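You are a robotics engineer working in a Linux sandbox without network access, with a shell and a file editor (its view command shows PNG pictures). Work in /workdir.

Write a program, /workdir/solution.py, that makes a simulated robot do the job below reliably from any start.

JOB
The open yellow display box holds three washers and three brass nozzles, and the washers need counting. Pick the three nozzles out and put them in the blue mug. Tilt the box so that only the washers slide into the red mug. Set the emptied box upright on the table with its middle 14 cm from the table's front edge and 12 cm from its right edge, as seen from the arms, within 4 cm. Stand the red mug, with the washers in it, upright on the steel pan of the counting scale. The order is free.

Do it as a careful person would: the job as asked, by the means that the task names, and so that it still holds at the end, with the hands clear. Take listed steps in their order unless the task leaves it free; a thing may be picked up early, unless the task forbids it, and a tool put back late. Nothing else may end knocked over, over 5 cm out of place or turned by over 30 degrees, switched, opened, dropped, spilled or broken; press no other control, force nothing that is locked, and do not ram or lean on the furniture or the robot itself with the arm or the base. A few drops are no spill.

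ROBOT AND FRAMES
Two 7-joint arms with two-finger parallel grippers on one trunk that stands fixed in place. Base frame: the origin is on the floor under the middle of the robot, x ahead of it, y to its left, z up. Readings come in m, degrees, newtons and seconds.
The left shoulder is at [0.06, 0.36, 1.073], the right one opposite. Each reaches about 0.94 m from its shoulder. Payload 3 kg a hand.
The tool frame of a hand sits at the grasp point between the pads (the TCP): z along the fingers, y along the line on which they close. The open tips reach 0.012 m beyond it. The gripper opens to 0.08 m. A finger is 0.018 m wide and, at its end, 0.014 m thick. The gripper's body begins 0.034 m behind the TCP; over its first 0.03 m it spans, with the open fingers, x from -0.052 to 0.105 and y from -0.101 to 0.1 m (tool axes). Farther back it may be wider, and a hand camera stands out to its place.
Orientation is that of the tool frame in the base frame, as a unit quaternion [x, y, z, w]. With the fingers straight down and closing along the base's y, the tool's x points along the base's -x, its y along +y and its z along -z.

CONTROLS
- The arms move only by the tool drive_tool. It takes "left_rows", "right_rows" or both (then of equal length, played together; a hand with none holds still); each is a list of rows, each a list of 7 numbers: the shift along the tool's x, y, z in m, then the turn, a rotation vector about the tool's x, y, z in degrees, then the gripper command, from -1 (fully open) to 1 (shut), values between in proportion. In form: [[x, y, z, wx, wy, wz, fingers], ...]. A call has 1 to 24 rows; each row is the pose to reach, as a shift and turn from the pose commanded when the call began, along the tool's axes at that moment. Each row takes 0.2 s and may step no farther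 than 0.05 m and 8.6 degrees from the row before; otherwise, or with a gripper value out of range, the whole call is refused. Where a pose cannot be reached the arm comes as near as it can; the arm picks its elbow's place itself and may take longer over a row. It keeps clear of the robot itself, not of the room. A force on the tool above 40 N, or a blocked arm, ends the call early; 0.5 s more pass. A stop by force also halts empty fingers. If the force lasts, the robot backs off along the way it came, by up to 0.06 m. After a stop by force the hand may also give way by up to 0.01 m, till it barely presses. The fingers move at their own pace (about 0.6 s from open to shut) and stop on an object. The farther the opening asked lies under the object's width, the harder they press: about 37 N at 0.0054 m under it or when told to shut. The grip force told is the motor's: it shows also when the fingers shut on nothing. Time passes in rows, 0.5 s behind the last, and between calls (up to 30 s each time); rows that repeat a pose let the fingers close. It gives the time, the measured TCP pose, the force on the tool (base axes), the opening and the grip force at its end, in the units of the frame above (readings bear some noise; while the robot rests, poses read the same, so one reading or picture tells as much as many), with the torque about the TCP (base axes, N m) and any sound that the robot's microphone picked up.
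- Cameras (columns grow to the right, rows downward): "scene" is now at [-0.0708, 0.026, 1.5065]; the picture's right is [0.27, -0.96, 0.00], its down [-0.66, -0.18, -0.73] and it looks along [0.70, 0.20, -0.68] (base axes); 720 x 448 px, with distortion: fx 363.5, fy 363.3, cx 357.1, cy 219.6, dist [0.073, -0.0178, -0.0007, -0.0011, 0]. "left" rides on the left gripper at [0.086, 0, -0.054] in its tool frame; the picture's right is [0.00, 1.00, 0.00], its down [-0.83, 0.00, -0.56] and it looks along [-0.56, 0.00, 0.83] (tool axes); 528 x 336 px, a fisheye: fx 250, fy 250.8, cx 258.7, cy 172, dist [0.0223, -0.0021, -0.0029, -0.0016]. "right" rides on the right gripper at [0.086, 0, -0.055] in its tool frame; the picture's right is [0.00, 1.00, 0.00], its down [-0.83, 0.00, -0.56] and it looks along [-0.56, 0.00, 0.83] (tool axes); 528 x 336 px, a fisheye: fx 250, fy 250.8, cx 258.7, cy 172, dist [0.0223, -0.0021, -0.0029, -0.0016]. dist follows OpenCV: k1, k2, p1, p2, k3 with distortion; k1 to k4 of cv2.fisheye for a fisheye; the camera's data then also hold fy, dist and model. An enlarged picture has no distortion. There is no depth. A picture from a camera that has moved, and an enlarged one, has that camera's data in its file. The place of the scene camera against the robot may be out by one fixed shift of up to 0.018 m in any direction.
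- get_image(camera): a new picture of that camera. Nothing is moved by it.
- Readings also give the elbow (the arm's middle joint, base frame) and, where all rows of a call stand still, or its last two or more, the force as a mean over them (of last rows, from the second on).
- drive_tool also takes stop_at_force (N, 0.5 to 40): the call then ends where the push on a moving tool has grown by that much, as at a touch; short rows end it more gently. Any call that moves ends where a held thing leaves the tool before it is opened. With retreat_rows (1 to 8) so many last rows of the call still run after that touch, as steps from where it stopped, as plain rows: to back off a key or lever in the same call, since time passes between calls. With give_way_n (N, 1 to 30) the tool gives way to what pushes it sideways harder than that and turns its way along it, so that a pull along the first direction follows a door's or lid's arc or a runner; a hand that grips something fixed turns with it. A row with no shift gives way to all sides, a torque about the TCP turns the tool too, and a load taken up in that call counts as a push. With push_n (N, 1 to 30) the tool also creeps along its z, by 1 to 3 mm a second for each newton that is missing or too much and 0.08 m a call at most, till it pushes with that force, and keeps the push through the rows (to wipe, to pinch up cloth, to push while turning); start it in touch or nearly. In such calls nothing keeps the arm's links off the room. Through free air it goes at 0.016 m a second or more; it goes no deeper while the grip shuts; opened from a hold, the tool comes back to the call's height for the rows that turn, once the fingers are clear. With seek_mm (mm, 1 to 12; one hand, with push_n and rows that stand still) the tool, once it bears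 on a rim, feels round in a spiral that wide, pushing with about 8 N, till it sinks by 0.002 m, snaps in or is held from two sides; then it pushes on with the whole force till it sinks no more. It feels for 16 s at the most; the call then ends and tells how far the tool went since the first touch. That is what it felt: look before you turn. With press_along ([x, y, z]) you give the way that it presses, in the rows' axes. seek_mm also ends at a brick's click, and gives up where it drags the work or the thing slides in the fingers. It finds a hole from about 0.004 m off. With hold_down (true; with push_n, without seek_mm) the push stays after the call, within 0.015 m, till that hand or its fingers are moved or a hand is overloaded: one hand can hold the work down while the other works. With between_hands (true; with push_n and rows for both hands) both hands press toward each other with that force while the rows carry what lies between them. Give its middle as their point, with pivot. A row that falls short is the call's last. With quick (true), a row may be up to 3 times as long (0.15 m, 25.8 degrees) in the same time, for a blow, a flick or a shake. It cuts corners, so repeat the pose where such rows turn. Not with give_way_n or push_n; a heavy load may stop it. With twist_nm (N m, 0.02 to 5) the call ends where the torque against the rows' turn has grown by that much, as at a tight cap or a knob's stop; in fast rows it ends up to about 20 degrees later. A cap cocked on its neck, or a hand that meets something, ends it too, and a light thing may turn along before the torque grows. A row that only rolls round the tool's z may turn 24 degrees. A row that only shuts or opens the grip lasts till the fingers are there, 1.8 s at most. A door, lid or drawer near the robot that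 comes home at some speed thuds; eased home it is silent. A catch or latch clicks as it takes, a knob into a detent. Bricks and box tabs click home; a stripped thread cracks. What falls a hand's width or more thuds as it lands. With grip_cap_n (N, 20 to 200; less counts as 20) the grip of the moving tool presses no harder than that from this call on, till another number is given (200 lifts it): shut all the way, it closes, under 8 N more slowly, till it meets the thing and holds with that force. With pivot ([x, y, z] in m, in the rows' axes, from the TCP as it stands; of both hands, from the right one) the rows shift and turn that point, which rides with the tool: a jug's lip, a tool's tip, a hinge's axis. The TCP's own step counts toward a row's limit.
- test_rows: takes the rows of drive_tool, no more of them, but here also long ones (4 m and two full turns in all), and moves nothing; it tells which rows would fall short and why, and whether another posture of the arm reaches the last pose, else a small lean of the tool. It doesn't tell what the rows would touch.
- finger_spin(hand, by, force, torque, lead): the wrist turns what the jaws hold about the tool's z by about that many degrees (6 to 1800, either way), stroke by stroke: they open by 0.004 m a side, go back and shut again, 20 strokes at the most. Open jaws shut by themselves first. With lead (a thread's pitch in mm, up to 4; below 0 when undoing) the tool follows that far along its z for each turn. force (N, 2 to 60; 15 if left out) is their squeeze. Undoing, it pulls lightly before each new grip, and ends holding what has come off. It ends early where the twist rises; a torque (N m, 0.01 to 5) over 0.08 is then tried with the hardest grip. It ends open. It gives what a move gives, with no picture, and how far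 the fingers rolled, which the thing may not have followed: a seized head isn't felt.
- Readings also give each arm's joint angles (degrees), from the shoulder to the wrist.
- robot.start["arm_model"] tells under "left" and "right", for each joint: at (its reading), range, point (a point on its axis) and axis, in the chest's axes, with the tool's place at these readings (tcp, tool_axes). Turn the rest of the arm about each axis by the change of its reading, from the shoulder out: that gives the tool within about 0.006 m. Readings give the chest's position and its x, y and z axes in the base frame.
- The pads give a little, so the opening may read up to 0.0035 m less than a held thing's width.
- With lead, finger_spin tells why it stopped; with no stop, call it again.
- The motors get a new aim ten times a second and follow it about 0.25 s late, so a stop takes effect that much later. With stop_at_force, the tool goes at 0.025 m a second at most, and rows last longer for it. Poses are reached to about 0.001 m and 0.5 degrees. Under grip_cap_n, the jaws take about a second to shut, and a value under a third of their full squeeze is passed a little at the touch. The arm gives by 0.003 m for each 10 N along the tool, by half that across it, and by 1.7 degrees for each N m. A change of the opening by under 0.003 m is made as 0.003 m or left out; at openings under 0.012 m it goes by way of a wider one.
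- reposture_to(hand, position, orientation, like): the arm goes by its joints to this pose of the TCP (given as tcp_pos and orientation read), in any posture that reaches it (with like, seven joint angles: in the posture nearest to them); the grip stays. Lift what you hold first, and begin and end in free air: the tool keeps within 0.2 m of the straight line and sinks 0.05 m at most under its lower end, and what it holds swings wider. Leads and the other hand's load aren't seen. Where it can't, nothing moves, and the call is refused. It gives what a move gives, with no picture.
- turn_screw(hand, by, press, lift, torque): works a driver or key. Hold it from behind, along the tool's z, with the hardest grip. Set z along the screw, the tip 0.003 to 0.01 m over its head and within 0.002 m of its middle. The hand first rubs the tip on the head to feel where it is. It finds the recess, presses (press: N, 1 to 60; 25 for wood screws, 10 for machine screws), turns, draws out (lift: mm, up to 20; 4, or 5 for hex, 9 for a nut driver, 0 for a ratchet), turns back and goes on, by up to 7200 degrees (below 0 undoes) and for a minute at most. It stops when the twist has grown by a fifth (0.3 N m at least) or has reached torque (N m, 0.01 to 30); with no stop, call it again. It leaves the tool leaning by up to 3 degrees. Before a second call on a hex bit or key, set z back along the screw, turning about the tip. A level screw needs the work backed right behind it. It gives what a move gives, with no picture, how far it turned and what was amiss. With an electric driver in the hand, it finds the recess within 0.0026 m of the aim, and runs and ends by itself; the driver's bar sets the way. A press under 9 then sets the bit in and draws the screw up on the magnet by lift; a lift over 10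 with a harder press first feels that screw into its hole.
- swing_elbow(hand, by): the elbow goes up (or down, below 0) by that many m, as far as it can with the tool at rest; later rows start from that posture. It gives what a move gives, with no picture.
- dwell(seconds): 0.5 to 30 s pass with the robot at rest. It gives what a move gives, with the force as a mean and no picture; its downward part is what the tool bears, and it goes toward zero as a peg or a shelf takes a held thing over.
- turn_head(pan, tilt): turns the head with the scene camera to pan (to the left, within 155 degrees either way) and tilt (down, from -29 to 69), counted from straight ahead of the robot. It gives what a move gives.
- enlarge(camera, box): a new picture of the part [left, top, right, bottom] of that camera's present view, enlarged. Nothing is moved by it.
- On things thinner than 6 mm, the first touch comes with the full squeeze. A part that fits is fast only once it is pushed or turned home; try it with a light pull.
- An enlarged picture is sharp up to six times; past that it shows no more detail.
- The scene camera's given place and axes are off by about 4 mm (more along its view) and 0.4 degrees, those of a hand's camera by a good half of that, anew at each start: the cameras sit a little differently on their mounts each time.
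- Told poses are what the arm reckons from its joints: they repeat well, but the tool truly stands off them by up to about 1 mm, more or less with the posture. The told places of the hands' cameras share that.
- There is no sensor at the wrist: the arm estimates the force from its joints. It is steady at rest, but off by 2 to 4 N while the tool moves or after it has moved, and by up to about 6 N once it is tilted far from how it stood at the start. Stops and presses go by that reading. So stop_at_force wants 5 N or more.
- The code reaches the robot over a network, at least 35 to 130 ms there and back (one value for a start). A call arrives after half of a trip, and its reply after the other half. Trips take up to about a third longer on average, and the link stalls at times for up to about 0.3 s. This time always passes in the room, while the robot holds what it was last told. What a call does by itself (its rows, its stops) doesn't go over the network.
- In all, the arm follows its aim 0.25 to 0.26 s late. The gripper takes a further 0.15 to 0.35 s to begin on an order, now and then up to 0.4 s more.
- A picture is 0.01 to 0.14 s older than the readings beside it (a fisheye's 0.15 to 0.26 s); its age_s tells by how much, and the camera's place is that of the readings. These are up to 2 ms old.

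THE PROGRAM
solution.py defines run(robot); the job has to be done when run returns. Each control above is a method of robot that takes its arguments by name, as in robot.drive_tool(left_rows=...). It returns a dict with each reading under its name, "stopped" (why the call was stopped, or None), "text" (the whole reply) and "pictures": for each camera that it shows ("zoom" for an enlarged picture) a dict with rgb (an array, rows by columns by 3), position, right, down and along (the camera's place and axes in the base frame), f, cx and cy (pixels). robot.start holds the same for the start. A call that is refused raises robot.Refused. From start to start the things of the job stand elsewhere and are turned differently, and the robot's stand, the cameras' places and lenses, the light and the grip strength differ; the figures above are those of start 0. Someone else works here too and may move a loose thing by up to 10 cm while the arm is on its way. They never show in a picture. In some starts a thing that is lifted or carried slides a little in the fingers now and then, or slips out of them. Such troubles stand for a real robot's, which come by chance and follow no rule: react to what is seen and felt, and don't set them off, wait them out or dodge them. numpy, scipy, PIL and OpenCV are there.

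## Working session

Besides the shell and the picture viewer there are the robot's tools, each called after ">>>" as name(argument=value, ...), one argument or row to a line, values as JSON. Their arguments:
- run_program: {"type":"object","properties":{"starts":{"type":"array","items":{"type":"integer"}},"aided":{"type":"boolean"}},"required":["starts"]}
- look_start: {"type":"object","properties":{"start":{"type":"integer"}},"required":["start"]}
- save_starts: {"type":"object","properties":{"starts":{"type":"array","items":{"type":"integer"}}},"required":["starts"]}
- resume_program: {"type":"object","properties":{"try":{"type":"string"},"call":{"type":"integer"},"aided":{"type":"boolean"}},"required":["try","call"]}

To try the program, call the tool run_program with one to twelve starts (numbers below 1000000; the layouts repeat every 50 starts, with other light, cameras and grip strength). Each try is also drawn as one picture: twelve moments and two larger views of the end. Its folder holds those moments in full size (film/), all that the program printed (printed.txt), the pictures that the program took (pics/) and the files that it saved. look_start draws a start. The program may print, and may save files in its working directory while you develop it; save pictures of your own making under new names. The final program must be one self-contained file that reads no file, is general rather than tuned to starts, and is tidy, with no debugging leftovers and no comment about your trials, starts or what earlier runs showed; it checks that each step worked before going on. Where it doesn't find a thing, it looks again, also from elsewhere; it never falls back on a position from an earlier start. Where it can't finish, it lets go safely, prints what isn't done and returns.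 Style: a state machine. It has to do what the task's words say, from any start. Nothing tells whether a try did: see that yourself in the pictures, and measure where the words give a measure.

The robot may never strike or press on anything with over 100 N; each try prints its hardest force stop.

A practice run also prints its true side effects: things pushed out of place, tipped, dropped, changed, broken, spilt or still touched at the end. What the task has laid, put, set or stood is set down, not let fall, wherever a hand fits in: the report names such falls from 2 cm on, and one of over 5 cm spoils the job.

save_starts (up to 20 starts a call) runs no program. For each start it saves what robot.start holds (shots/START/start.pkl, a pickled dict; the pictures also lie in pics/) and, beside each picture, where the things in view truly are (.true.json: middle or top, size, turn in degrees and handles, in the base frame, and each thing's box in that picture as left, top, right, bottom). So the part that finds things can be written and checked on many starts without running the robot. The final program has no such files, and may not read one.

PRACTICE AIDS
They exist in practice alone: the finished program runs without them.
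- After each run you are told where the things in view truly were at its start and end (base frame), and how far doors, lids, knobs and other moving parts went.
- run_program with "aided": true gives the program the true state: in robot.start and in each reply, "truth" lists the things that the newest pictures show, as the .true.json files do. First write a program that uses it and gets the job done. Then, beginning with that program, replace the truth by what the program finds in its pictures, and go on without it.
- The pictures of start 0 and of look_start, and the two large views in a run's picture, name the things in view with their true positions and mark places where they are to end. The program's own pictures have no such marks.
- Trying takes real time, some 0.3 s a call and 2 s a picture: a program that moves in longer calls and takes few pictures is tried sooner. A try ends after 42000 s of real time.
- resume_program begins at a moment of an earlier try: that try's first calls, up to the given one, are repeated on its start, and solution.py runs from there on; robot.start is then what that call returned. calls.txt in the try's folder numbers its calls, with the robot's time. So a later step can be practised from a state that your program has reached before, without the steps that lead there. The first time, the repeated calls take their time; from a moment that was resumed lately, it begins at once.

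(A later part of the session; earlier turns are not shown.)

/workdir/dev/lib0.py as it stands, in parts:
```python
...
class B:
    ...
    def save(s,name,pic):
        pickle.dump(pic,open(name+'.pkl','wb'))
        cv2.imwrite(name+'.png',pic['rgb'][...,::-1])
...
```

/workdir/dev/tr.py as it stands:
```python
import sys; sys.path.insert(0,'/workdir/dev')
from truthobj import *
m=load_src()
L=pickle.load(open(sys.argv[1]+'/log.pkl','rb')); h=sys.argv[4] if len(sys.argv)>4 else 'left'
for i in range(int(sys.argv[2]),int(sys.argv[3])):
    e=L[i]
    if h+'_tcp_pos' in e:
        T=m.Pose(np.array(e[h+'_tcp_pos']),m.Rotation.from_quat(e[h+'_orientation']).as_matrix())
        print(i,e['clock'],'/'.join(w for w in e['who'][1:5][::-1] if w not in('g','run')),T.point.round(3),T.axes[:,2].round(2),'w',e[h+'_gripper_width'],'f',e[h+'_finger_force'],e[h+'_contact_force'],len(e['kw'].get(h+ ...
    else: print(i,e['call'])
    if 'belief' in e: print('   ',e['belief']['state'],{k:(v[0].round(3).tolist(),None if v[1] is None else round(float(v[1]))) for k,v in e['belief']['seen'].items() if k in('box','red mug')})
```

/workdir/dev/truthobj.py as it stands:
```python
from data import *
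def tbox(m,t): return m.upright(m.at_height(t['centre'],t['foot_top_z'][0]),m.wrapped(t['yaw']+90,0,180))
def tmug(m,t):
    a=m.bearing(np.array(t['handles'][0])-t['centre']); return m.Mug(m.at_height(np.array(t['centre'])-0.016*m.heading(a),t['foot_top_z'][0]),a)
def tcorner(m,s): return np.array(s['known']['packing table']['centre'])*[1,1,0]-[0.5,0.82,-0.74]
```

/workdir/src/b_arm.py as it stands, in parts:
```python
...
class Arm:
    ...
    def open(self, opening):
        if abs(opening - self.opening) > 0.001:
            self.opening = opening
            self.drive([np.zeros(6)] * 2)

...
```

```bash
cd /workdir && cat src/a_head.py src/b_arm.py
```

```text
"""Sort the yellow display box: nozzles to the blue mug, washers to the red mug on the scale.

The right arm brings the box forward to where the left arm reaches it. The left arm picks
the nozzles out, pours the washers over a corner of the box, sets the box on its mark and
carries the red mug to the scale. Lengths are in metres and angles in degrees, in the base
frame unless said otherwise.
"""
from contextlib import suppress
from dataclasses import dataclass
from functools import partial
from itertools import product

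import cv2
import numpy as np
from scipy.ndimage import gaussian_filter1d, map_coordinates
from scipy.optimize import least_squares
from scipy.spatial.transform import Rotation

# Sizes of the furniture and the things.
TABLE_Z = 0.74
BOX_HALF = np.array([0.06, 0.075])
BOX_HEIGHT, BOX_FLOOR, BOX_WALL = 0.05, 0.004, 0.002
MUG_RADIUS, MUG_INNER, MUG_HEIGHT, MUG_FLOOR, MUG_HANDLE = 0.043, 0.037, 0.08, 0.004, 0.075
HANDLE_BOW = np.array([(0.05, 0.068), (0.055, 0.068), (0.06, 0.067), (0.065, 0.064), (0.068, 0.057)])
PAN_HALF = np.array([0.085, 0.125])
PAN_Z, PAN_LIP = 0.82, 0.008
SCALE_HALF, SCALE_AHEAD = np.array([0.165, 0.155]), 0.055
NOZZLE_LENGTH, NOZZLE_HEX, NOZZLE_RADIUS = 0.045, 0.014, 0.012
NOZZLE_GRIP, NOZZLE_LYING = 0.034, 0.009
WASHER_RADIUS, WASHER_THICK = 0.012, 0.003

# What the job asks for.
COUNT = 3
BOX_MARK = np.array([0.14, 0.12])

UP = np.array([0.0, 0.0, 1.0])
FINGERS_DOWN = np.diag([-1.0, 1.0, -1.0])
CAMERA_IN_TOOL = np.array([0.086, 0.0, -0.054])
CAMERA_SLANT = 34.0
FULL_OPENING, WIDE_OPENING, GRIP_OPENING, FINGERTIP = 0.08, 0.036, 0.026, 0.012


class Setback(Exception):
    """A step did not work out; the state machine looks again and goes on from what it sees."""


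# ---------------------------------------------------------------- geometry

def rotation(axis, degrees):
    """Rotation matrix about a unit axis."""
    x, y, z = axis
    cross = np.array([[0, -z, y], [z, 0, -x], [-y, x, 0]])
    angle = np.radians(degrees)
    return np.eye(3) + np.sin(angle) * cross + (1 - np.cos(angle)) * cross @ cross


def heading(degrees):
    """Level unit vector(s) in the given direction(s)."""
    angle = np.radians(degrees)
    return np.stack([np.cos(angle), np.sin(angle), np.zeros_like(angle)], axis=-1)


def bearing(vector):
    return float(np.degrees(np.arctan2(vector[1], vector[0])))


def wrapped(degrees, middle=0.0, period=360.0):
    return (degrees - middle + period / 2) % period - period / 2 + middle


def at_height(point, z):
    return np.array([point[0], point[1], z])


def level_distance(a, b):
    return float(np.hypot(a[0] - b[0], a[1] - b[1]))


def circle(middle, radius):
    return middle + radius * heading(np.arange(0, 360, 30))


def grid(xs, ys, zs):
    return np.array(list(product(xs, ys, zs)), float)


@dataclass
class Pose:
    """A frame: its origin, and its axes as columns."""
    point: np.ndarray
    axes: np.ndarray

    def __matmul__(self, other):
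        return Pose(self.point + self.axes @ other.point, self.axes @ other.axes)

    def inverse(self):
        return Pose(-self.axes.T @ self.point, self.axes.T)

    def place(self, local):
        return np.asarray(local) @ self.axes.T + self.point

    def shifted(self, by):
        return Pose(self.point + by, self.axes)

    @property
    def yaw(self):
        return bearing(self.axes[:, 0])


def upright(point, yaw):
    return Pose(np.asarray(point, float), rotation(UP, yaw))


def tool_pose(point, yaw, lean=0.0):
    """Fingers down with the camera looking along yaw; a positive lean raises the camera."""
    return Pose(np.asarray(point, float), rotation(UP, yaw) @ rotation((0, 1, 0), lean) @ FINGERS_DOWN)


def view_pose(target, yaw, height, slant):
    """Tool pose whose camera sees the target from that height, slanting, clear of the fingers."""
    tool = tool_pose(np.zeros(3), yaw, CAMERA_SLANT - 8 - slant)
    camera = target + height * (UP - np.tan(np.radians(slant)) * heading(yaw))
    return tool.shifted(camera - tool.place(CAMERA_IN_TOOL))


def eased(count):
    """Fractions of a path that start and end slowly; the largest step is under 1.5 / count."""
    t = np.arange(1, count + 1) / count
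    return t * t * (3 - 2 * t)


# ---------------------------------------------------------------- things and room

@dataclass
class Mug:
    """The middle of its foot, and the way its handle points if that has been seen."""
    point: np.ndarray
    handle: float = None

    @property
    def rim(self):
        return self.point + MUG_HEIGHT * UP

    def solids(self):
        if self.handle is None:
            return [Solid(self.rim, (0, 0), 0, MUG_HANDLE)]
        middle = self.rim + (MUG_RADIUS + MUG_HANDLE) / 2 * heading(self.handle)
        return [Solid(self.rim, (0, 0), 0, MUG_RADIUS),
                Solid(middle, ((MUG_HANDLE - MUG_RADIUS) / 2, 0.008), self.handle)]


@dataclass
class Nozzle:
    """The place under the middle of its tip; for a lying one, also the way the tip points."""
    foot: np.ndarray
    lying: float = None

    @property
    def tip(self):
        return self.foot + (NOZZLE_GRIP if self.lying is None else NOZZLE_LYING) * UP

    @property
    def hexagon(self):
        return self.foot if self.lying is None else self.foot - (NOZZLE_GRIP - NOZZLE_HEX / 2) * heading(self.lying)

    @property
    def top(self):
        return self.hexagon + (NOZZLE_LENGTH if self.lying is None else 2 * NOZZLE_RADIUS) * UP

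    def solids(self):
        if self.lying is None:
            return [Solid(self.foot + NOZZLE_HEX * UP, (0, 0), 0, NOZZLE_RADIUS),
                    Solid(self.top, (0, 0), 0, NOZZLE_RADIUS / 2)]
        return [Solid(self.top, (NOZZLE_HEX / 2, NOZZLE_RADIUS), self.lying),
                Solid(self.tip + NOZZLE_RADIUS / 2 * UP, (NOZZLE_RADIUS, NOZZLE_RADIUS / 2), self.lying)]


@dataclass
class Solid:
    """An upright block, grown by a radius, that reaches down from its top."""
    top: np.ndarray
    half: tuple
    yaw: float
    radius: float = 0.0

    def distance(self, points):
        local = (points - self.top) @ rotation(UP, self.yaw)
        out = np.abs(local[..., :2]) - self.half
        aside = np.linalg.norm(np.maximum(out, 0), axis=-1) + np.minimum(out.max(axis=-1), 0) - self.radius
        return np.maximum(aside, local[..., 2])


def box_solids(box):
    walls = []
    for axis, sign in product((0, 1), (-1, 1)):
        middle, half = np.array([0, 0, BOX_HEIGHT]), BOX_HALF.copy()
        middle[axis], half[axis] = sign * (BOX_HALF[axis] - BOX_WALL / 2), BOX_WALL / 2
        walls.append(Solid(box.place(middle), half, box.yaw))
    return walls


def scale_solid(pan):
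    return Solid(pan.place([-SCALE_AHEAD, 0, PAN_LIP]), SCALE_HALF, pan.yaw)


def distances(points, solids):
    return np.min([solid.distance(points) for solid in solids], axis=0)


def clearance(points, solids):
    return float(distances(points, solids).min())


def finger_points(opening):
    """Points on the two fingers, in tool axes."""
    profile = [(FINGERTIP, 0, 0.014), (0.004, 0, 0.015), (-0.005, 0, 0.016), (-0.012, 0.006, 0.02),
               (-0.021, 0.011, 0.026), (-0.034, 0.011, 0.026)]
    return np.array([(x, side * (opening / 2 + y), z) for z, inner, outer in profile
                     for x, y, side in product((-0.01, 0, 0.01), np.linspace(inner, outer, 4), (-1, 1))])


def hand_in_view(opening):
    """The corners of the parts of the hand that its own camera sees, in tool axes."""
    finger = np.array([(0.012, -0.003, 0.015), (0.012, 0.017, 0.015), (-0.012, -0.003, 0.015),
                       (-0.012, 0.002, -0.034), (0.018, 0.01, -0.034), (0.018, 0.04, -0.03)]) + [0, opening / 2, 0]
    palm = [grid((0.025,), (y, y + 0.05), (-0.031, -0.07)) for y in (-0.1, -0.05, 0, 0.05)]
    return [finger, finger * [1, -1, 1], *palm]


HAND_POINTS = np.vstack([
    grid((-0.022, 0, 0.022), np.linspace(-0.101, 0.101, 15), (-0.034,)),
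    grid((-0.03, 0.03), np.linspace(-0.101, 0.101, 9), (-0.06, -0.1)),
    grid((-0.055,), (-0.018, 0.018), (-0.045, -0.086)),
    grid((0.075, 0.09, 0.108), (-0.018, 0.018), (-0.047, -0.085)),
    grid((-0.045, 0, 0.045), (-0.045, 0, 0.045), (-0.15, -0.22, -0.29))])
WIDE_HAND, OPEN_HAND, SHUT_HAND = (np.vstack([finger_points(opening), HAND_POINTS])
                                   for opening in (WIDE_OPENING, GRIP_OPENING, 0))
BOX_POINTS = np.array([(x, y, z) for x, y, z in grid(np.linspace(-1, 1, 9), np.linspace(-1, 1, 9), (0, 0.5, 1))
                       if max(abs(x), abs(y)) == 1]) * [*BOX_HALF, BOX_HEIGHT]

# ---------------------------------------------------------------- the arms

class Linkage:
    """The joints of one arm, to foresee whether and in what posture it follows a path."""
    ELBOW, STRAIGHT = 3, 26.0

    def __init__(self, model, chest):
        self.rest = np.array(model["at"], float)
        self.low, self.high = np.array(model["range"], float).T
        self.low[self.ELBOW] = self.STRAIGHT
        self.points = chest.place(model["point"])
        axes = np.array(model["axis"]) @ chest.axes.T
        self.axes = axes / np.linalg.norm(axes, axis=1, keepdims=True)
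        self.tool = chest @ Pose(np.array(model["tcp"]),
                                 Rotation.from_matrix(np.transpose(model["tool_axes"])).as_matrix())

    def forward(self, angles):
        turned, moved = np.eye(3), np.zeros(3)
        points, axes = [], []
        for point, axis, angle in zip(self.points, self.axes, angles - self.rest):
            points.append(turned @ point + moved)
            axes.append(turned @ axis)
            turned = turned @ rotation(axis, angle)
            moved = points[-1] - turned @ point
        return Pose(moved, turned) @ self.tool, np.array(points), np.array(axes)

    def solve(self, angles, goal):
        """The nearest joint angles that reach the goal, or None."""
        for _ in range(12):
            tool, points, axes = self.forward(angles)
            off = goal.axes @ tool.axes.T
            error = np.r_[goal.point - tool.point, 0.15 * (off - off.T)[[2, 0, 1], [1, 2, 0]]]
            if error @ error < 0.001 ** 2:
                return angles
            jacobian = np.vstack([np.cross(axes, tool.point - points).T, 0.3 * axes.T])
            step = np.degrees(jacobian.T @ np.linalg.solve(jacobian @ jacobian.T + 1e-4 * np.eye(6), error))
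            angles = np.clip(angles + step * min(1, 12 / np.abs(step).max()), self.low, self.high)
        return None

    def follow(self, angles, path):
        """The last angles and the ease of the path: degrees to spare at the joints' ends, less jerks."""
        ease = 90.0
        for goal in path:
            after = self.solve(angles, goal)
            if after is None:
                return None, -np.inf
            spare = np.minimum(after - self.low, self.high - after).min()
            ease = min(ease, spare, 60 - 2 * np.abs(after - angles).max())
            angles = after
        return angles, ease


class Arm:
    """One arm with its hand and camera. Both arms share the dict of the latest readings."""
    TRAVEL_Z = TABLE_Z + 0.175
    TOUCH, GRIP = 7, 40

    def __init__(self, robot, name, state):
        self.robot, self.name, self.state = robot, name, state
        chest = Pose(np.array(robot.start["chest position"]), np.transpose(robot.start["chest axes"]))
        self.linkage = Linkage(robot.start["arm_model"][name], chest)
        self.shoulder = self.linkage.points[0]
        self.side = 1 if name == "left" else -1
        self.opening = min(self.width, FULL_OPENING)
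        self.camera_shift = np.zeros(3)
        self.taken_at = None
        self.drops = []

    @property
    def holding(self):
        return self.taken_at is not None

    @property
    def pose(self):
        return Pose(np.array(self.state[self.name + "_tcp_pos"]),
                    Rotation.from_quat(self.state[self.name + "_orientation"]).as_matrix())

    @property
    def angles(self):
        return np.array(self.state[self.name + "_joint angles"], float)

    @property
    def width(self):
        return self.state[self.name + "_gripper_width"]

    def outward(self, point):
        return bearing(point - self.shoulder)

    # Paths

    def yaw_and_tilt(self, pose):
        """Splits an orientation into a yaw within the wrist's travel and the tilt that remains."""
        turn = pose.axes @ FINGERS_DOWN
        yaw = np.degrees(np.arctan2(turn[1, 0] - turn[0, 1], turn[0, 0] + turn[1, 1]))
        yaw = wrapped(yaw, self.outward(pose.point) - 45 * self.side)
        return yaw, Rotation.from_matrix(rotation(UP, -yaw) @ turn).as_rotvec(degrees=True)

    def line(self, start, goal, pace=1.0):
        (yaw0, tilt0), (yaw1, tilt1) = self.yaw_and_tilt(start), self.yaw_and_tilt(goal)
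        turn = abs(yaw1 - yaw0) + np.linalg.norm(tilt1 - tilt0)
        steps = max(np.linalg.norm(goal.point - start.point) / 0.045, turn / 8) / pace
        return [Pose(start.point + t * (goal.point - start.point),
                     rotation(UP, yaw0 + t * (yaw1 - yaw0))
                     @ Rotation.from_rotvec(tilt0 + t * (tilt1 - tilt0), degrees=True).as_matrix() @ FINGERS_DOWN)
                for t in eased(int(1.5 * steps) + 1)]

    def through(self, goals, pace=1.0, start=None):
        path = [start or self.pose]
        for goal in goals:
            path += self.line(path[-1], goal, pace)
        return path[1:]

    def route(self, goal, pace=1.0, start=None):
        """A path to the goal that crosses the table above everything on it."""
        start = start or self.pose
        ends = [end.shifted((self.TRAVEL_Z - end.point[2]) * UP)
                for end in (start, goal) if end.point[2] < self.TRAVEL_Z - 0.005]
        return self.through(ends + [goal], pace, start)

    def raised(self, least):
        """The pose straight above the present one that is clear of the things."""
        return self.pose.shifted(max(least, self.TRAVEL_Z - self.pose.point[2]) * UP)

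    def ease(self, path):
        return self.linkage.follow(self.angles, path)[1]

    def easiest(self, goals):
        """The first of the goals that the arm reaches with ease, else the easiest, else None."""
        best, best_ease = None, 3.0
        for goal in goals:
            ease = self.ease(self.route(goal))
            if ease > 15:
                return goal
            if ease > best_ease:
                best, best_ease = goal, ease
        return best

    # Motion

    def drive(self, rows, **options):
        fingers = 1 - 2 * self.opening / FULL_OPENING
        rows = [[*map(float, row), float(fingers)] for row in rows]
        reply = self.robot.drive_tool(**{self.name + "_rows": rows}, **options)
        self.state.update(reply)
        if self.holding and self.width < 0.001:
            self.taken_at = None
            self.drops.insert(0, at_height(self.pose.point, TABLE_Z))
            raise Setback(f"the {self.name} hand lost what it held")
        return reply["stopped"]

    def play(self, path, **options):
        """Drives along the path and tells whether it was stopped."""
        path = path + path[-1:]
        calls = -(-len(path) // 24)
        size = -(-len(path) // calls)
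        for first in range(0, len(path), size):
            base = self.pose.inverse()
            steps = [base @ pose for pose in path[first:first + size]]
            rows = [np.r_[step.point, Rotation.from_matrix(step.axes).as_rotvec(degrees=True)] for step in steps]
            if self.drive(limited(rows), **options):
                return True
            miss = self.pose.inverse() @ path[first:first + size][-1]
            if np.linalg.norm(miss.point) > 0.008 or np.trace(miss.axes) < 1 + 2 * np.cos(np.radians(4)):
                raise Setback(f"the {self.name} arm fell short")
        return False

    def follow(self, path):
        if self.play(path):
            raise Setback(f"the {self.name} arm was stopped on its way")

    def move(self, goal, pace=1.0):
        self.follow(self.line(self.pose, goal, pace))

    def go(self, goal, pace=1.0):
        self.follow(self.route(goal, pace))

    def feel(self, goal):
        """Moves slowly toward the goal and tells whether something, felt twice, is in the way."""
        return all(self.play(self.line(self.pose, goal, 0.5), stop_at_force=self.TOUCH) for _ in range(2))

    def draw(self, stroke):
        """Slides the fingertips by the stroke while they press on what is under them."""
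        self.drive([np.r_[t * stroke @ self.pose.axes, 0, 0, 0] for t in np.linspace(0.1, 1, 10)], push_n=self.TOUCH)

    def park(self):
        goal = tool_pose([0.4, 0.6 * self.side, 1.13], 0)
        if np.linalg.norm(self.pose.point - goal.point) > 0.02:
            self.go(goal)

    # Hand

    def open(self, opening):
        if abs(opening - self.opening) > 0.001:
            self.opening = opening
            self.drive([np.zeros(6)] * 2)

    def take(self, tool, thinnest, thickest):
        """Comes down to the pose, shuts the hand and checks that it holds something of that width."""
        if self.feel(tool):
            raise Setback(f"the {self.name} hand met something before it had reached its grip")
        self.opening = 0.0
        self.drive([np.zeros(6)] * 6, grip_cap_n=self.GRIP)
        if not thinnest <= self.width <= thickest:
            raise Setback(f"the {self.name} hand shut to {self.width * 1000:.1f} mm and does not hold the thing")
        self.taken_at = tool

    def release(self, by=0.02):
        """Opens the hand a little, backs the fingers off if they jam against a wall, and rises clear."""
        self.taken_at = None
        self.open(min(self.width + by, FULL_OPENING))
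        if self.width < self.opening - 0.001:
            self.open(max(self.width - 0.003, 0))
        self.move(self.raised(0.05), 0.7)

    def set_down(self, tool):
        """Lowers what the hand holds until it bears on what is under it, and lets go."""
        if not self.feel(tool.shifted(-0.012 * UP)) or self.pose.point[2] > tool.point[2] + 0.02:
            raise Setback(f"the {self.name} hand did not feel its load come to rest where it should")
        self.release(0.014)

    def put_back(self):
        """Returns what the hand holds, level again, to where it was taken."""
        lifted = self.raised(0.05)
        self.follow(self.through([lifted, Pose(at_height(self.taken_at.point, lifted.point[2]), self.taken_at.axes)], 0.5))
        self.set_down(self.taken_at)

    # Camera

    def viewpoint(self, target, height, slant, turn):
        """A pose to see the target from, looking along the arm but for the turn, as nearly as can be; or None."""
        return self.easiest(view_pose(target, self.outward(target) + (turn + off) * self.side, height, slant + more)
                            for more in (0, 15, 30) for off in (0, 20, -20, 45, -45, 90))

    def aim(self, target, height, slant, turn=0):
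        goal = self.viewpoint(target, height, slant, turn)
        if goal is None:
            raise Setback(f"the {self.name} camera cannot be brought to look at {target.round(2)}")
        self.go_to_look(goal)

    def go_to_look(self, goal):
        """Goes to the pose with the fingers out of the camera's way; they open only above the things."""
        if self.opening < FULL_OPENING and self.pose.point[2] < self.TRAVEL_Z - 0.005:
            self.move(self.raised(0))
        self.open(FULL_OPENING)
        self.go(goal)

    def picture(self):
        data = self.robot.get_image(camera=self.name)["pictures"][self.name]
        return Picture(data, self.pose, self.width, self.camera_shift)

    def close_up(self, wide, points):
        """An enlarged picture of the part of a wide one that shows the points."""
        pixels = wide.project(points)
        low = np.clip(pixels.min(axis=0), 0, wide.size - 20)
        high = np.clip(pixels.max(axis=0), low + 20, wide.size)
        data = self.robot.enlarge(camera=self.name, box=[int(v) for v in (*low, *high)])["pictures"]["zoom"]
        return Picture(data, self.pose, self.width, self.camera_shift)


def limited(rows):
    """The rows, each held back as far as needed to stay within the step that a row may make."""
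    kept = [np.zeros(6)]
    for row in rows:
        step = row - kept[-1]
        turn = (Rotation.from_rotvec(kept[-1][3:], degrees=True).inv()
                * Rotation.from_rotvec(row[3:], degrees=True)).magnitude()
        excess = max(np.linalg.norm(step[:3]) / 0.049, np.degrees(turn) / 8.4, 1.0)
        kept.append(kept[-1] + step / excess)
    return kept[1:]
```

View /workdir/runs/036_start65/film.png

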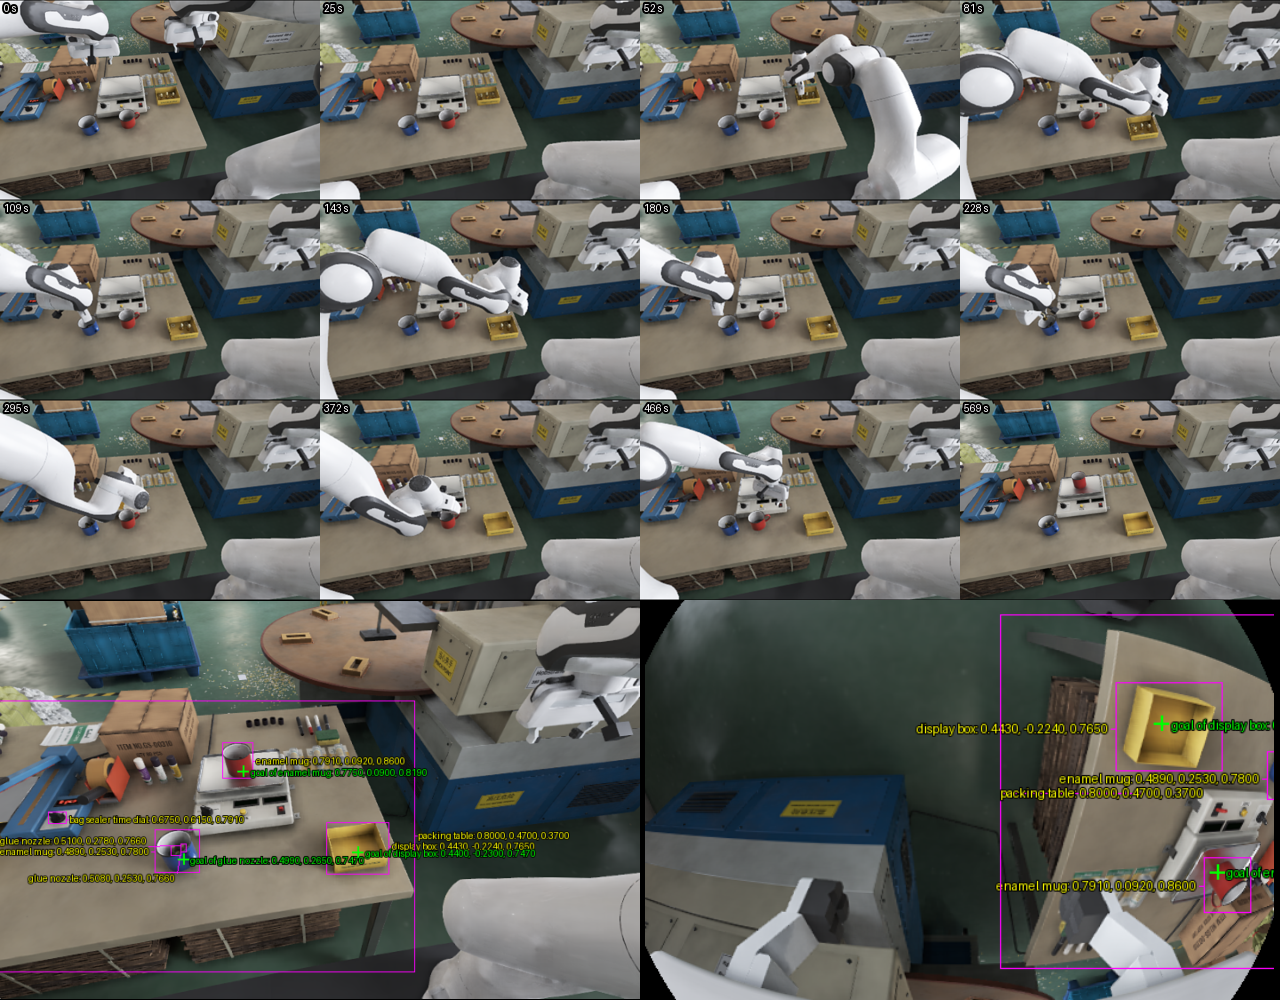

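```bash
cd /workdir && python dev/tr.py runs/036_start65 110 130; ls runs/036_start65/pics | tr '\n' ' '
```

```text
110 263.5 go_to_look/go/follow/play [ 0.477 -0.09   0.92 ] [ 0.1   0.16 -0.98] w 0.0798 f 0.0 [0.4, -1.1, 0.9] 20 
111 267.9 go_to_look/go/follow/play [0.536 0.033 0.914] [-0.23  0.16 -0.96] w 0.0798 f 0.0 [0.6, -2.1, 0.0] 19 
112 get_image
113 271.0 bring_box_to_mug/take_box/open [0.536 0.033 0.914] [-0.23  0.16 -0.96] w 0.0262 f 0.0 [0.6, -2.0, 0.1] 2 
114 275.8 take_box/go/follow/play [ 0.472 -0.193  0.849] [ 0.   -0.26 -0.97] w 0.0262 f 0.0 [-0.6, -1.9, 0.6] 21 
115 get_image
116 277.3 take_box/move/follow/play [ 0.472 -0.198  0.824] [-0.   -0.26 -0.97] w 0.0262 f 0.2 [0.6, -1.0, 0.6] 3 
117 279.9 take/feel/<genexpr>/play [ 0.471 -0.198  0.779] [-0.   -0.26 -0.97] w 0.0262 f 0.0 [2.3, -0.2, 0.9] 5 
118 282.2 bring_box_to_mug/take_box/take/take [ 0.472 -0.198  0.779] [-0.01 -0.26 -0.97] w 0.0023 f 42.9 [2.6, -1.5, 1.3] 6 
119 287.6 bring_box_to_mug/follow/play [0.558 0.003 0.95 ] [ 0.33  0.05 -0.94] w 0.0023 f 43.0 [0.2, -2.0, -0.1] 24 
120 293.1 bring_box_to_mug/follow/play [0.553 0.098 1.005] [ 0.82  0.46 -0.35] w 0.0023 f 43.1 [2.4, 2.1, -0.4] 24 
    bring_box_to_mug {'box': ([0.411, -0.241, 0.74], -1), 'red mug': ([0.508, 0.058, 0.74], 285)}
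121 294.9 empty_box/watch_red_mug/go_to_look/open [0.553 0.098 1.005] [ 0.82  0.46 -0.35] w 0.0023 f 43.1 [2.5, 2.1, -0.5] 0 
122 298.1 go_to_look/go/follow/play [0.553 0.098 1.005] [ 0.82  0.46 -0.35] w 0.0023 f 43.4 [2.4, 2.0, -0.1] 0 
123 301.4 go_to_look/go/follow/play [0.553 0.098 1.005] [ 0.82  0.46 -0.35] w 0.0023 f 43.3 [1.9, 0.8, -0.7] 0 
124 get_image
125 enlarge
126 305.5 empty_box/follow/play [0.507 0.058 0.996] [0.86 0.51 0.01] w 0.0023 f 42.5 [1.7, -0.7, 1.1] 15 
127 309.2 empty_box/follow/play [0.461 0.019 0.973] [0.81 0.46 0.36] w 0.0029 f 42.7 [2.2, 1.9, 1.4] 15 
128 310.8  [0.462 0.019 0.973] [0.81 0.47 0.36] w 0.0029 f 42.9 [2.7, 1.9, 1.3] 0 
    empty_box {'box': ([0.411, -0.241, 0.74], -1), 'red mug': ([0.508, 0.058, 0.74], 285)}
129 314.1 park/go/follow/play [0.462 0.019 0.973] [0.81 0.47 0.36] w 0.0029 f 43.0 [1.0, -0.3, 1.4] 0 
000_left.json 000_left.png 000_right.json 000_right.png 000_scene.json 000_scene.png 005_right.json 005_right.png 009_left.json 009_left.png 012_left.json 012_left.png 016_right.json 016_right.png 017_zoom.json 017_zoom.png 020_right.json 020_right.png 021_zoom.json 021_zoom.png 026_right.json 026_right.png 042_left.json 042_left.png 043_zoom.json 043_zoom.png 046_left.json 046_left.png 047_zoom.json 047_zoom.png 053_left.json 053_left.png 060_left.json 060_left.png 069_left.json 069_left.png 070_zoom.json 070_zoom.png 074_left.json 074_left.png 075_zoom.json 075_zoom.png 077_left.json 077_left.png 078_zoom.json 078_zoom.png 084_left.json 084_left.png 090_left.json 090_left.png 100_left.json 100_left.png 101_zoom.json 101_zoom.png 105_left.json 105_left.png 106_zoom.json 106_zoom.png 108_left.json 108_left.png 109_zoom.json 109_zoom.png 114_left.json 114_left.png 122_left.json 122_left.png 130_left.json 130_left.png 131_zoom.json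 131_zoom.png 134_left.json 134_left.png 135_zoom.json 135_zoom.png 137_left.json 137_left.png 138_zoom.json 138_zoom.png 142_left.json 142_left.png 145_left.json 145_left.png 156_right.json 156_right.png 157_zoom.json 157_zoom.png 173_left.json 173_left.png 174_zoom.json 174_zoom.png 177_left.json 177_left.png 178_zoom.json 178_zoom.png 181_left.json 181_left.png 182_zoom.json 182_zoom.png 184_left.json 184_left.png 185_zoom.json 185_zoom.png 188_left.json 188_left.png 189_zoom.json 189_zoom.png 192_left.json 192_left.png 193_zoom.json 193_zoom.png 195_left.json 195_left.png 196_zoom.json 196_zoom.png 199_left.json 199_left.png 200_zoom.json 200_zoom.png 202_left.json 202_left.png 203_zoom.json 203_zoom.png 205_left.json 205_left.png 206_zoom.json 206_zoom.png 208_left.json 208_left.png 209_zoom.json 209_zoom.png 211_left.json 211_left.png 212_zoom.json 212_zoom.png 214_left.json 214_left.png 219_left.json 219_left.png 231_left.json 231_left.png 232_zoom.json 232_zoom.png 234_left.json 234_left.png 235_zoom.json 235_zoom.png 239_left.json 239_left.png 241_left.json 241_left.png 242_zoom.json 242_zoom.png 244_left.json 244_left.png 245_zoom.json 245_zoom.png 247_left.json 247_left.png 248_zoom.json 248_zoom.png 251_left.json 251_left.png 252_zoom.json 252_zoom.png 254_left.json 254_left.png 255_zoom.json 255_zoom.png 258_left.json 258_left.png 259_zoom.json 259_zoom.png 261_left.json 261_left.png 262_zoom.json 262_zoom.png 264_left.json 264_left.png 265_zoom.json 265_zoom.png 267_left.json 267_left.png 268_zoom.json 268_zoom.png 270_left.json 270_left.png 271_zoom.json 271_zoom.png 273_left.json 273_left.png 276_left.json 276_left.png 288_left.json 288_left.png 291_left.json 291_left.png 292_zoom.json 292_zoom.png 294_left.json 294_left.png 295_zoom.json 295_zoom.png 
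```

```bash
cd /workdir && cat dev/mont.py; python - <<'E'
from PIL import Image
import numpy as np
r='runs/036_start65/pics/'
names=['135_zoom','138_zoom','145_left','157_zoom','174_zoom','182_zoom']
W=Image.new('RGB',(1920,1000))
for i,n in enumerate(names):
    im=Image.open(r+n+'.png').convert('RGB'); print(n, im.size)
    im.thumbnail((640,500)); W.paste(im,((i%3)*640,(i//3)*500))
W.save('dev/m.png')
E
grep -n -i "thud\|sound" runs/036_start65/calls.txt | head; sed -n 140,152p runs/036_start65/calls.txt | cut -c1-250
```

```text
import sys
from PIL import Image
def mont(files,cols,out='/workdir/dev/m.png',scale=1):
    ims=[Image.open(f).convert('RGB') if isinstance(f,str) else Image.fromarray(f) for f in files]
    ims=[m.resize((int(m.width*scale),int(m.height*scale)),Image.LANCZOS) for m in ims]
    w=max(m.width for m in ims); rows=[ims[i:i+cols] for i in range(0,len(ims),cols)]
    W=Image.new('RGB',(w*cols,sum(max(m.height for m in r) for r in rows))); y=0
    for r in rows:
        for i,m in enumerate(r): W.paste(m,(w*i,y))
        y+=max(m.height for m in r)
    W.save(out)
if __name__=='__main__': mont(sys.argv[3:],int(sys.argv[1]),scale=float(sys.argv[2]))
135_zoom (528, 528)
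138_zoom (528, 528)
145_left (528, 336)
157_zoom (528, 528)
174_zoom (528, 528)
182_zoom (528, 528)
140 342.9 s enlarge
141 347.8 s drive_tool
142 347.9 s get_image
143 348.1 s enlarge
144 356.2 s drive_tool
145 360.8 s drive_tool
146 360.9 s get_image
147 361.3 s enlarge
148 365.0 s drive_tool
149 365.2 s get_image
150 365.3 s enlarge
151 371.6 s drive_tool
152 371.7 s get_image
```

View /workdir/dev/m.png

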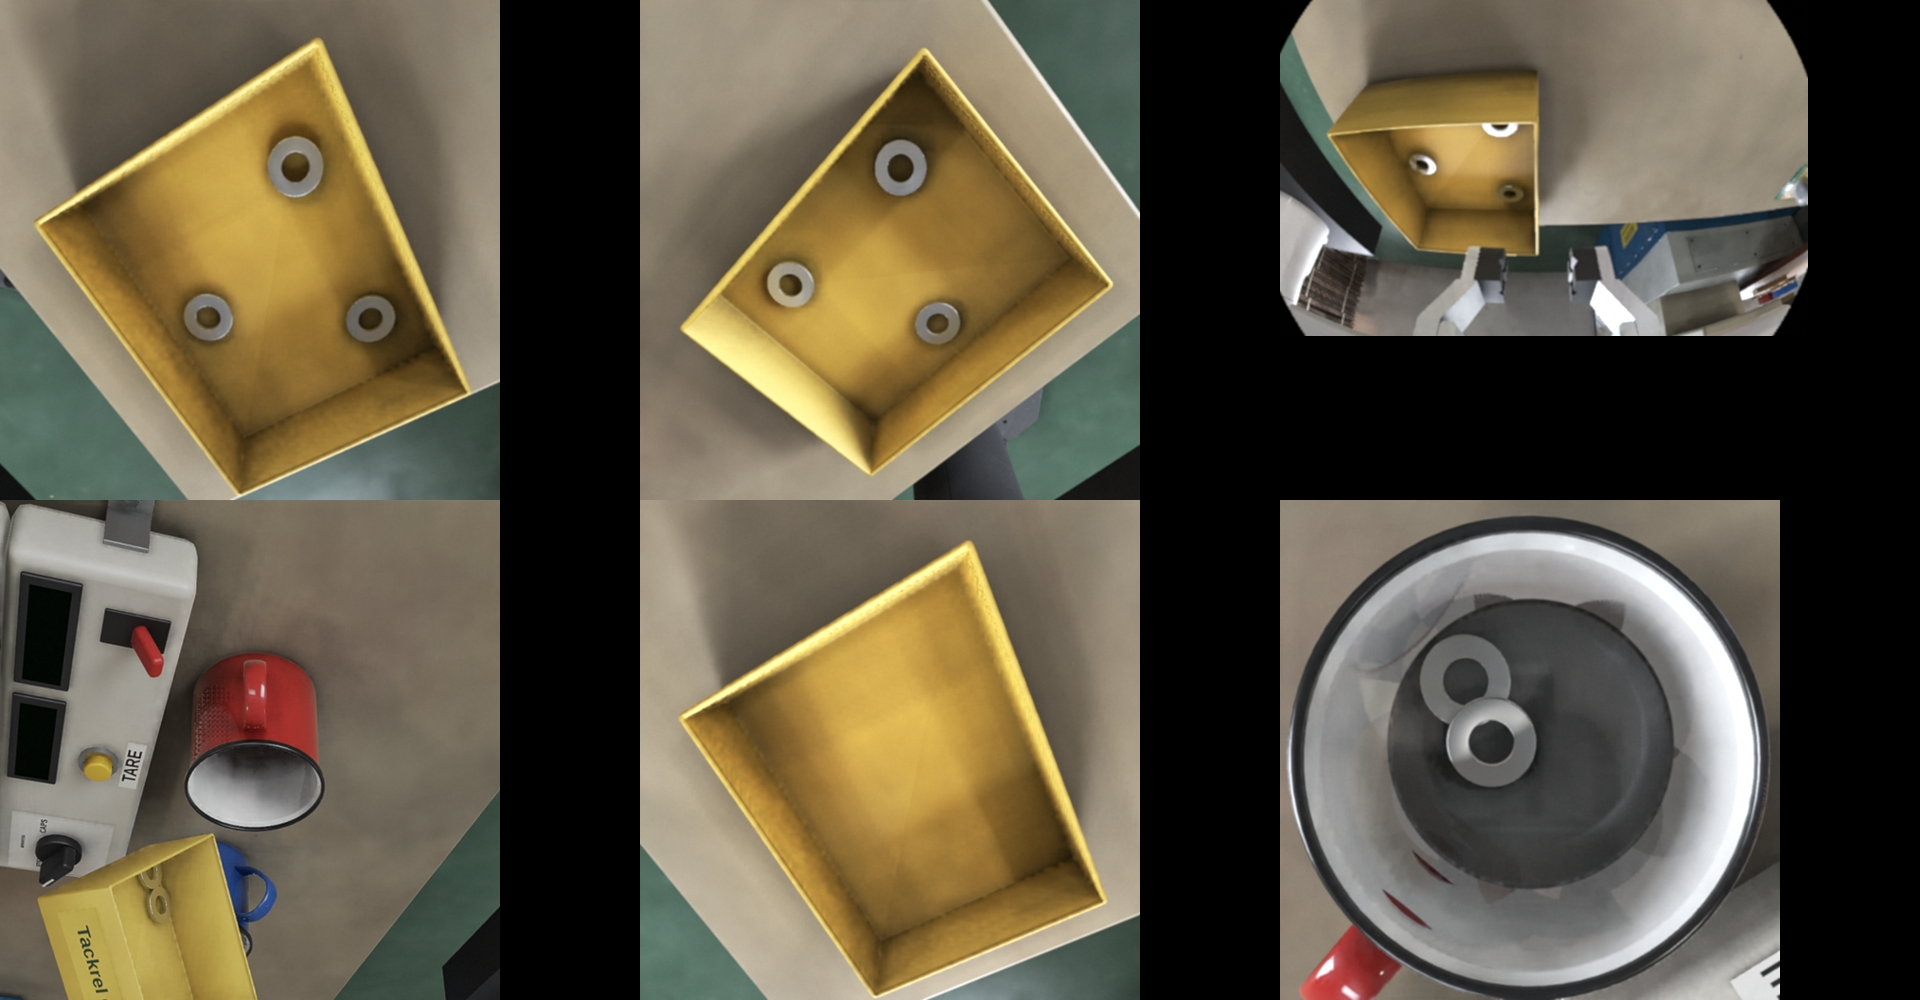

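```bash
cd /workdir && python - <<'E'
import pickle
L=pickle.load(open('runs/036_start65/log.pkl','rb'))
print(type(L), len(L))
for i,e in enumerate(L):
    s=str(e)
    if 'thud' in s:
        print(i, type(e)); 
        if isinstance(e,dict):
            for k,v in e.items(): print('  ',k,str(v)[:1500])
        else:
            for v in e: print('  ',str(v)[:2500])
E
python dev/mont.py 5 0.72 $(for n in 185 189 193 196 200 203 206 209 212 245 248 252 255 259 262 265 268 271; do echo runs/036_start65/pics/${n}_zoom.png; done)
```

```text
<class 'list'> 255
119 <class 'dict'>
   call drive_tool
   kw {'left_rows': [[-0.0013801675134684777, -3.462150486704951e-05, -0.005290187057939932, -0.017731491483106022, -0.011846607842112769, 0.003518237624736152, 1.0], [-0.004939546890308288, -0.00012390854373445226, -0.01893330104946911, -0.0634582285441354, -0.04240127074802818, 0.012591213840573039, 1.0], [-0.009806453385170888, -0.0002459949030022557, -0.037588171201151765, -0.1259782360740319, -0.08418682401972126, 0.02499624680903975, 1.0], [-0.015109202252707732, -0.00037901436907011865, -0.05791362673955236, -0.19409138741615778, -0.12972321423872568, 0.0385110258401358, 1.0], [-0.01997610874757033, -0.0005011007283379221, -0.07656849689123524, -0.25660100015554826, -0.1715250066979622, 0.05091393933914419, 1.0], [-0.023535488124410142, -0.0005903877672053803, -0.09021161088276441, -0.3023138361229032, -0.20210138648867412, 0.05998408115991065, 1.0], [-0.024915655637878675, -0.0006250092720724298, -0.09550179794070424, -0.32003850560852853, -0.21395865194788014, 0.06350092779801601, 1.0], [-0.02393999172600436, -0.00012015880233984255, -0.09619970345486262, -0.41610028726846116, -0.11250241851881218, 0.09686687913481376, 1.0], [-0.021099766914633333, 0.0013471786702539124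, -0.09823125003897526, -0.696185129036701, 0.18315409692612886, 0.194145164948708, 1.0], [-0.01652975797801376, 0.003700844322854724, -0.10149958171103102, -1.1482363973923764, 0.6598454168468678, 0.3511303439171199, 1.0], [-0.010369588235800198, 0.0068589115582833315, -0.10590367113632138, -1.7602990111967
   who ['drive', 'play', 'follow', 'bring_box_to_mug', 'g', 'run', 'run']
   stopped None
   text clock: 287.6
left_tcp_pos: [0.5578, 0.0027, 0.95]
left_orientation: [0.727, 0.665, 0.142, 0.095]
left_contact_force: [0.2, -2.0, -0.1]
left_ft_torque: [0.16, -0.19, 0.05]
left_gripper_width: 0.0023
left_finger_force: 43.0
left_joint angles: [25.5, 15.3, 12.0, 121.5, -32.0, 33.5, -33.1]
left_elbow: [0.198, 0.2751, 1.3571]
right_tcp_pos: [0.401, -0.6002, 1.13]
right_orientation: [-0.004, 1.0, 0.001, 0.001]
right_contact_force: [-0.1, -0.6, -0.9]
right_ft_torque: [0.22, -0.15, 0.26]
right_gripper_width: 0.0164
right_finger_force: 0.1
right_joint angles: [-19.6, -25.9, -13.6, 135.5, -6.2, 69.8, -30.2]
right_elbow: [-0.0081, -0.3558, 1.3919]
left joints allow a turn about the tool's z of: [180.0, -160.0]
chest position: [0.0, 0.0001, 1.0731]
chest axes: [[1.0, 0.0, 0.0001], [0.0, 1.0, -0.0001], [-0.0001, 0.0001, 1.0]]
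head pan, tilt: [-9.3, 44.4]
heard: thud
   clock 287.6
   left_tcp_pos [0.5578, 0.0027, 0.95]
   left_orientation [0.727, 0.665, 0.142, 0.095]
   left_contact_force [0.2, -2.0, -0.1]
   left_ft_torque [0.16, -0.19, 0.05]
   left_gripper_width 0.0023
   left_finger_force 43.0
   left_joint angles [25.5, 15.3, 12.0, 121.5, -32.0, 33.5, -33.1]
   left_elbow [0.198, 0.2751, 1.3571]
   right_tcp_pos [0.401, -0.6002, 1.13]
   right_orientation [-0.004, 1.0, 0.001, 0.001]
   right_contact_force [-0.1, -0.6, -0.9]
   right_ft_torque [0.22, -0.15, 0.26]
   right_gripper_width 0.0164
   right_finger_force 0.1
   right_joint angles [-19.6, -25.9, -13.6, 135.5, -6.2, 69.8, -30.2]
   right_elbow [-0.0081, -0.3558, 1.3919]
   left joints allow a turn about the tool's z of [180.0, -160.0]
   chest position [0.0, 0.0001, 1.0731]
   chest axes [[1.0, 0.0, 0.0001], [0.0, 1.0, -0.0001], [-0.0001, 0.0001, 1.0]]
   head pan, tilt [-9.3, 44.4]
   heard thud
   pics {}
127 <class 'dict'>
   call drive_tool
   kw {'left_rows': [[-0.0010395779417240458, -0.00010410707587260593, -0.004637656010997693, -0.8472935049992932, 1.0094126124767964, 0.13101967578482657, 1.0], [-0.002362092618491074, -0.00025451835315415394, -0.008943000648654775, -1.870606854414604, 2.0709301203224255, 0.4067216262027529, 1.0], [-0.0037628066236832236, -0.0004852477916730269, -0.013228829011068033, -2.8939260079091347, 3.132438740897391, 0.6824362521575449, 1.0], [-0.00524075997788831, -0.0007961372609971429, -0.01749220380555999, -3.9172509673004625, 4.193938471226988, 0.9581635577614439, 1.0], [-0.00679493976570289, -0.001186973693013682, -0.021730203128006775, -4.94058173520315, 5.255429307115876, 1.2339035488674175, 1.0], [-0.008424280829933406, -0.0016574892279547226, -0.025939922465365473, -5.963918315030046, 6.316911243146081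, 1.5096562330720378, 1.0], [-0.010127666501601795, -0.0022073613979756157, -0.030118476686282647, -6.9872607109939615, 7.378384272674307, 1.785421619719215, 1.0], [-0.011903929365254973, -0.0028362133481575347, -0.034263002018418476, -8.010608928109743, 8.43984838782871, 2.0611997199047773, 1.0], [-0.013751852059051939, -0.003543614094785763, -0.038370658011134096, -9.033962972196667, 9.501303579504953, 2.336990546481899, 1.0], [-0.015670168109084726, -0.004329078820723975, -0.04243862948219412, -10.057322849881425, 10.562749837361842, 2.6127941140674635, 1.0], [-0.01765756279735431, -0.0051920692076838915, -0.046464128447151976, -11.080688568601266, 11.624187149816146, 2.8886104390
   who ['drive', 'play', 'follow', 'empty_box', 'g', 'run', 'run']
   stopped None
   text clock: 309.2
left_tcp_pos: [0.4613, 0.0188, 0.9727]
left_orientation: [0.465, 0.324, 0.821, 0.072]
left_contact_force: [2.2, 1.9, 1.4]
left_ft_torque: [-0.02, -0.13, -0.05]
left_gripper_width: 0.0029
left_finger_force: 42.7
left_joint angles: [56.4, 32.6, 9.5, 125.3, -96.5, 115.6, 15.3]
left_elbow: [0.181, 0.1541, 1.2952]
right_tcp_pos: [0.604, -0.3026, 1.1787]
right_orientation: [0.773, -0.593, -0.177, -0.139]
right_contact_force: [0.8, 0.7, -1.8]
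right_ft_torque: [-0.08, 0.05, -0.05]
right_gripper_width: 0.08
right_finger_force: 0.0
right_joint angles: [13.6, 1.1, -16.6, 102.4, 25.1, 85.4, -112.0]
right_elbow: [0.148, -0.3631, 1.3871]
left joints allow a turn about the tool's z of: [220.0, -100.0]
chest position: [0.0, 0.0, 1.0731]
chest axes: [[1.0, 0.0, 0.0], [0.0, 1.0, 0.0], [0.0, 0.0, 1.0]]
head pan, tilt: [-9.3, 44.4]
heard: thud, thud
   clock 309.2
   left_tcp_pos [0.4613, 0.0188, 0.9727]
   left_orientation [0.465, 0.324, 0.821, 0.072]
   left_contact_force [2.2, 1.9, 1.4]
   left_ft_torque [-0.02, -0.13, -0.05]
   left_gripper_width 0.0029
   left_finger_force 42.7
   left_joint angles [56.4, 32.6, 9.5, 125.3, -96.5, 115.6, 15.3]
   left_elbow [0.181, 0.1541, 1.2952]
   right_tcp_pos [0.604, -0.3026, 1.1787]
   right_orientation [0.773, -0.593, -0.177, -0.139]
   right_contact_force [0.8, 0.7, -1.8]
   right_ft_torque [-0.08, 0.05, -0.05]
   right_gripper_width 0.08
   right_finger_force 0.0
   right_joint angles [13.6, 1.1, -16.6, 102.4, 25.1, 85.4, -112.0]
   right_elbow [0.148, -0.3631, 1.3871]
   left joints allow a turn about the tool's z of [220.0, -100.0]
   chest position [0.0, 0.0, 1.0731]
   chest axes [[1.0, 0.0, 0.0], [0.0, 1.0, 0.0], [0.0, 0.0, 1.0]]
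   head pan, tilt [-9.3, 44.4]
   heard thud, thud
   pics {}
```

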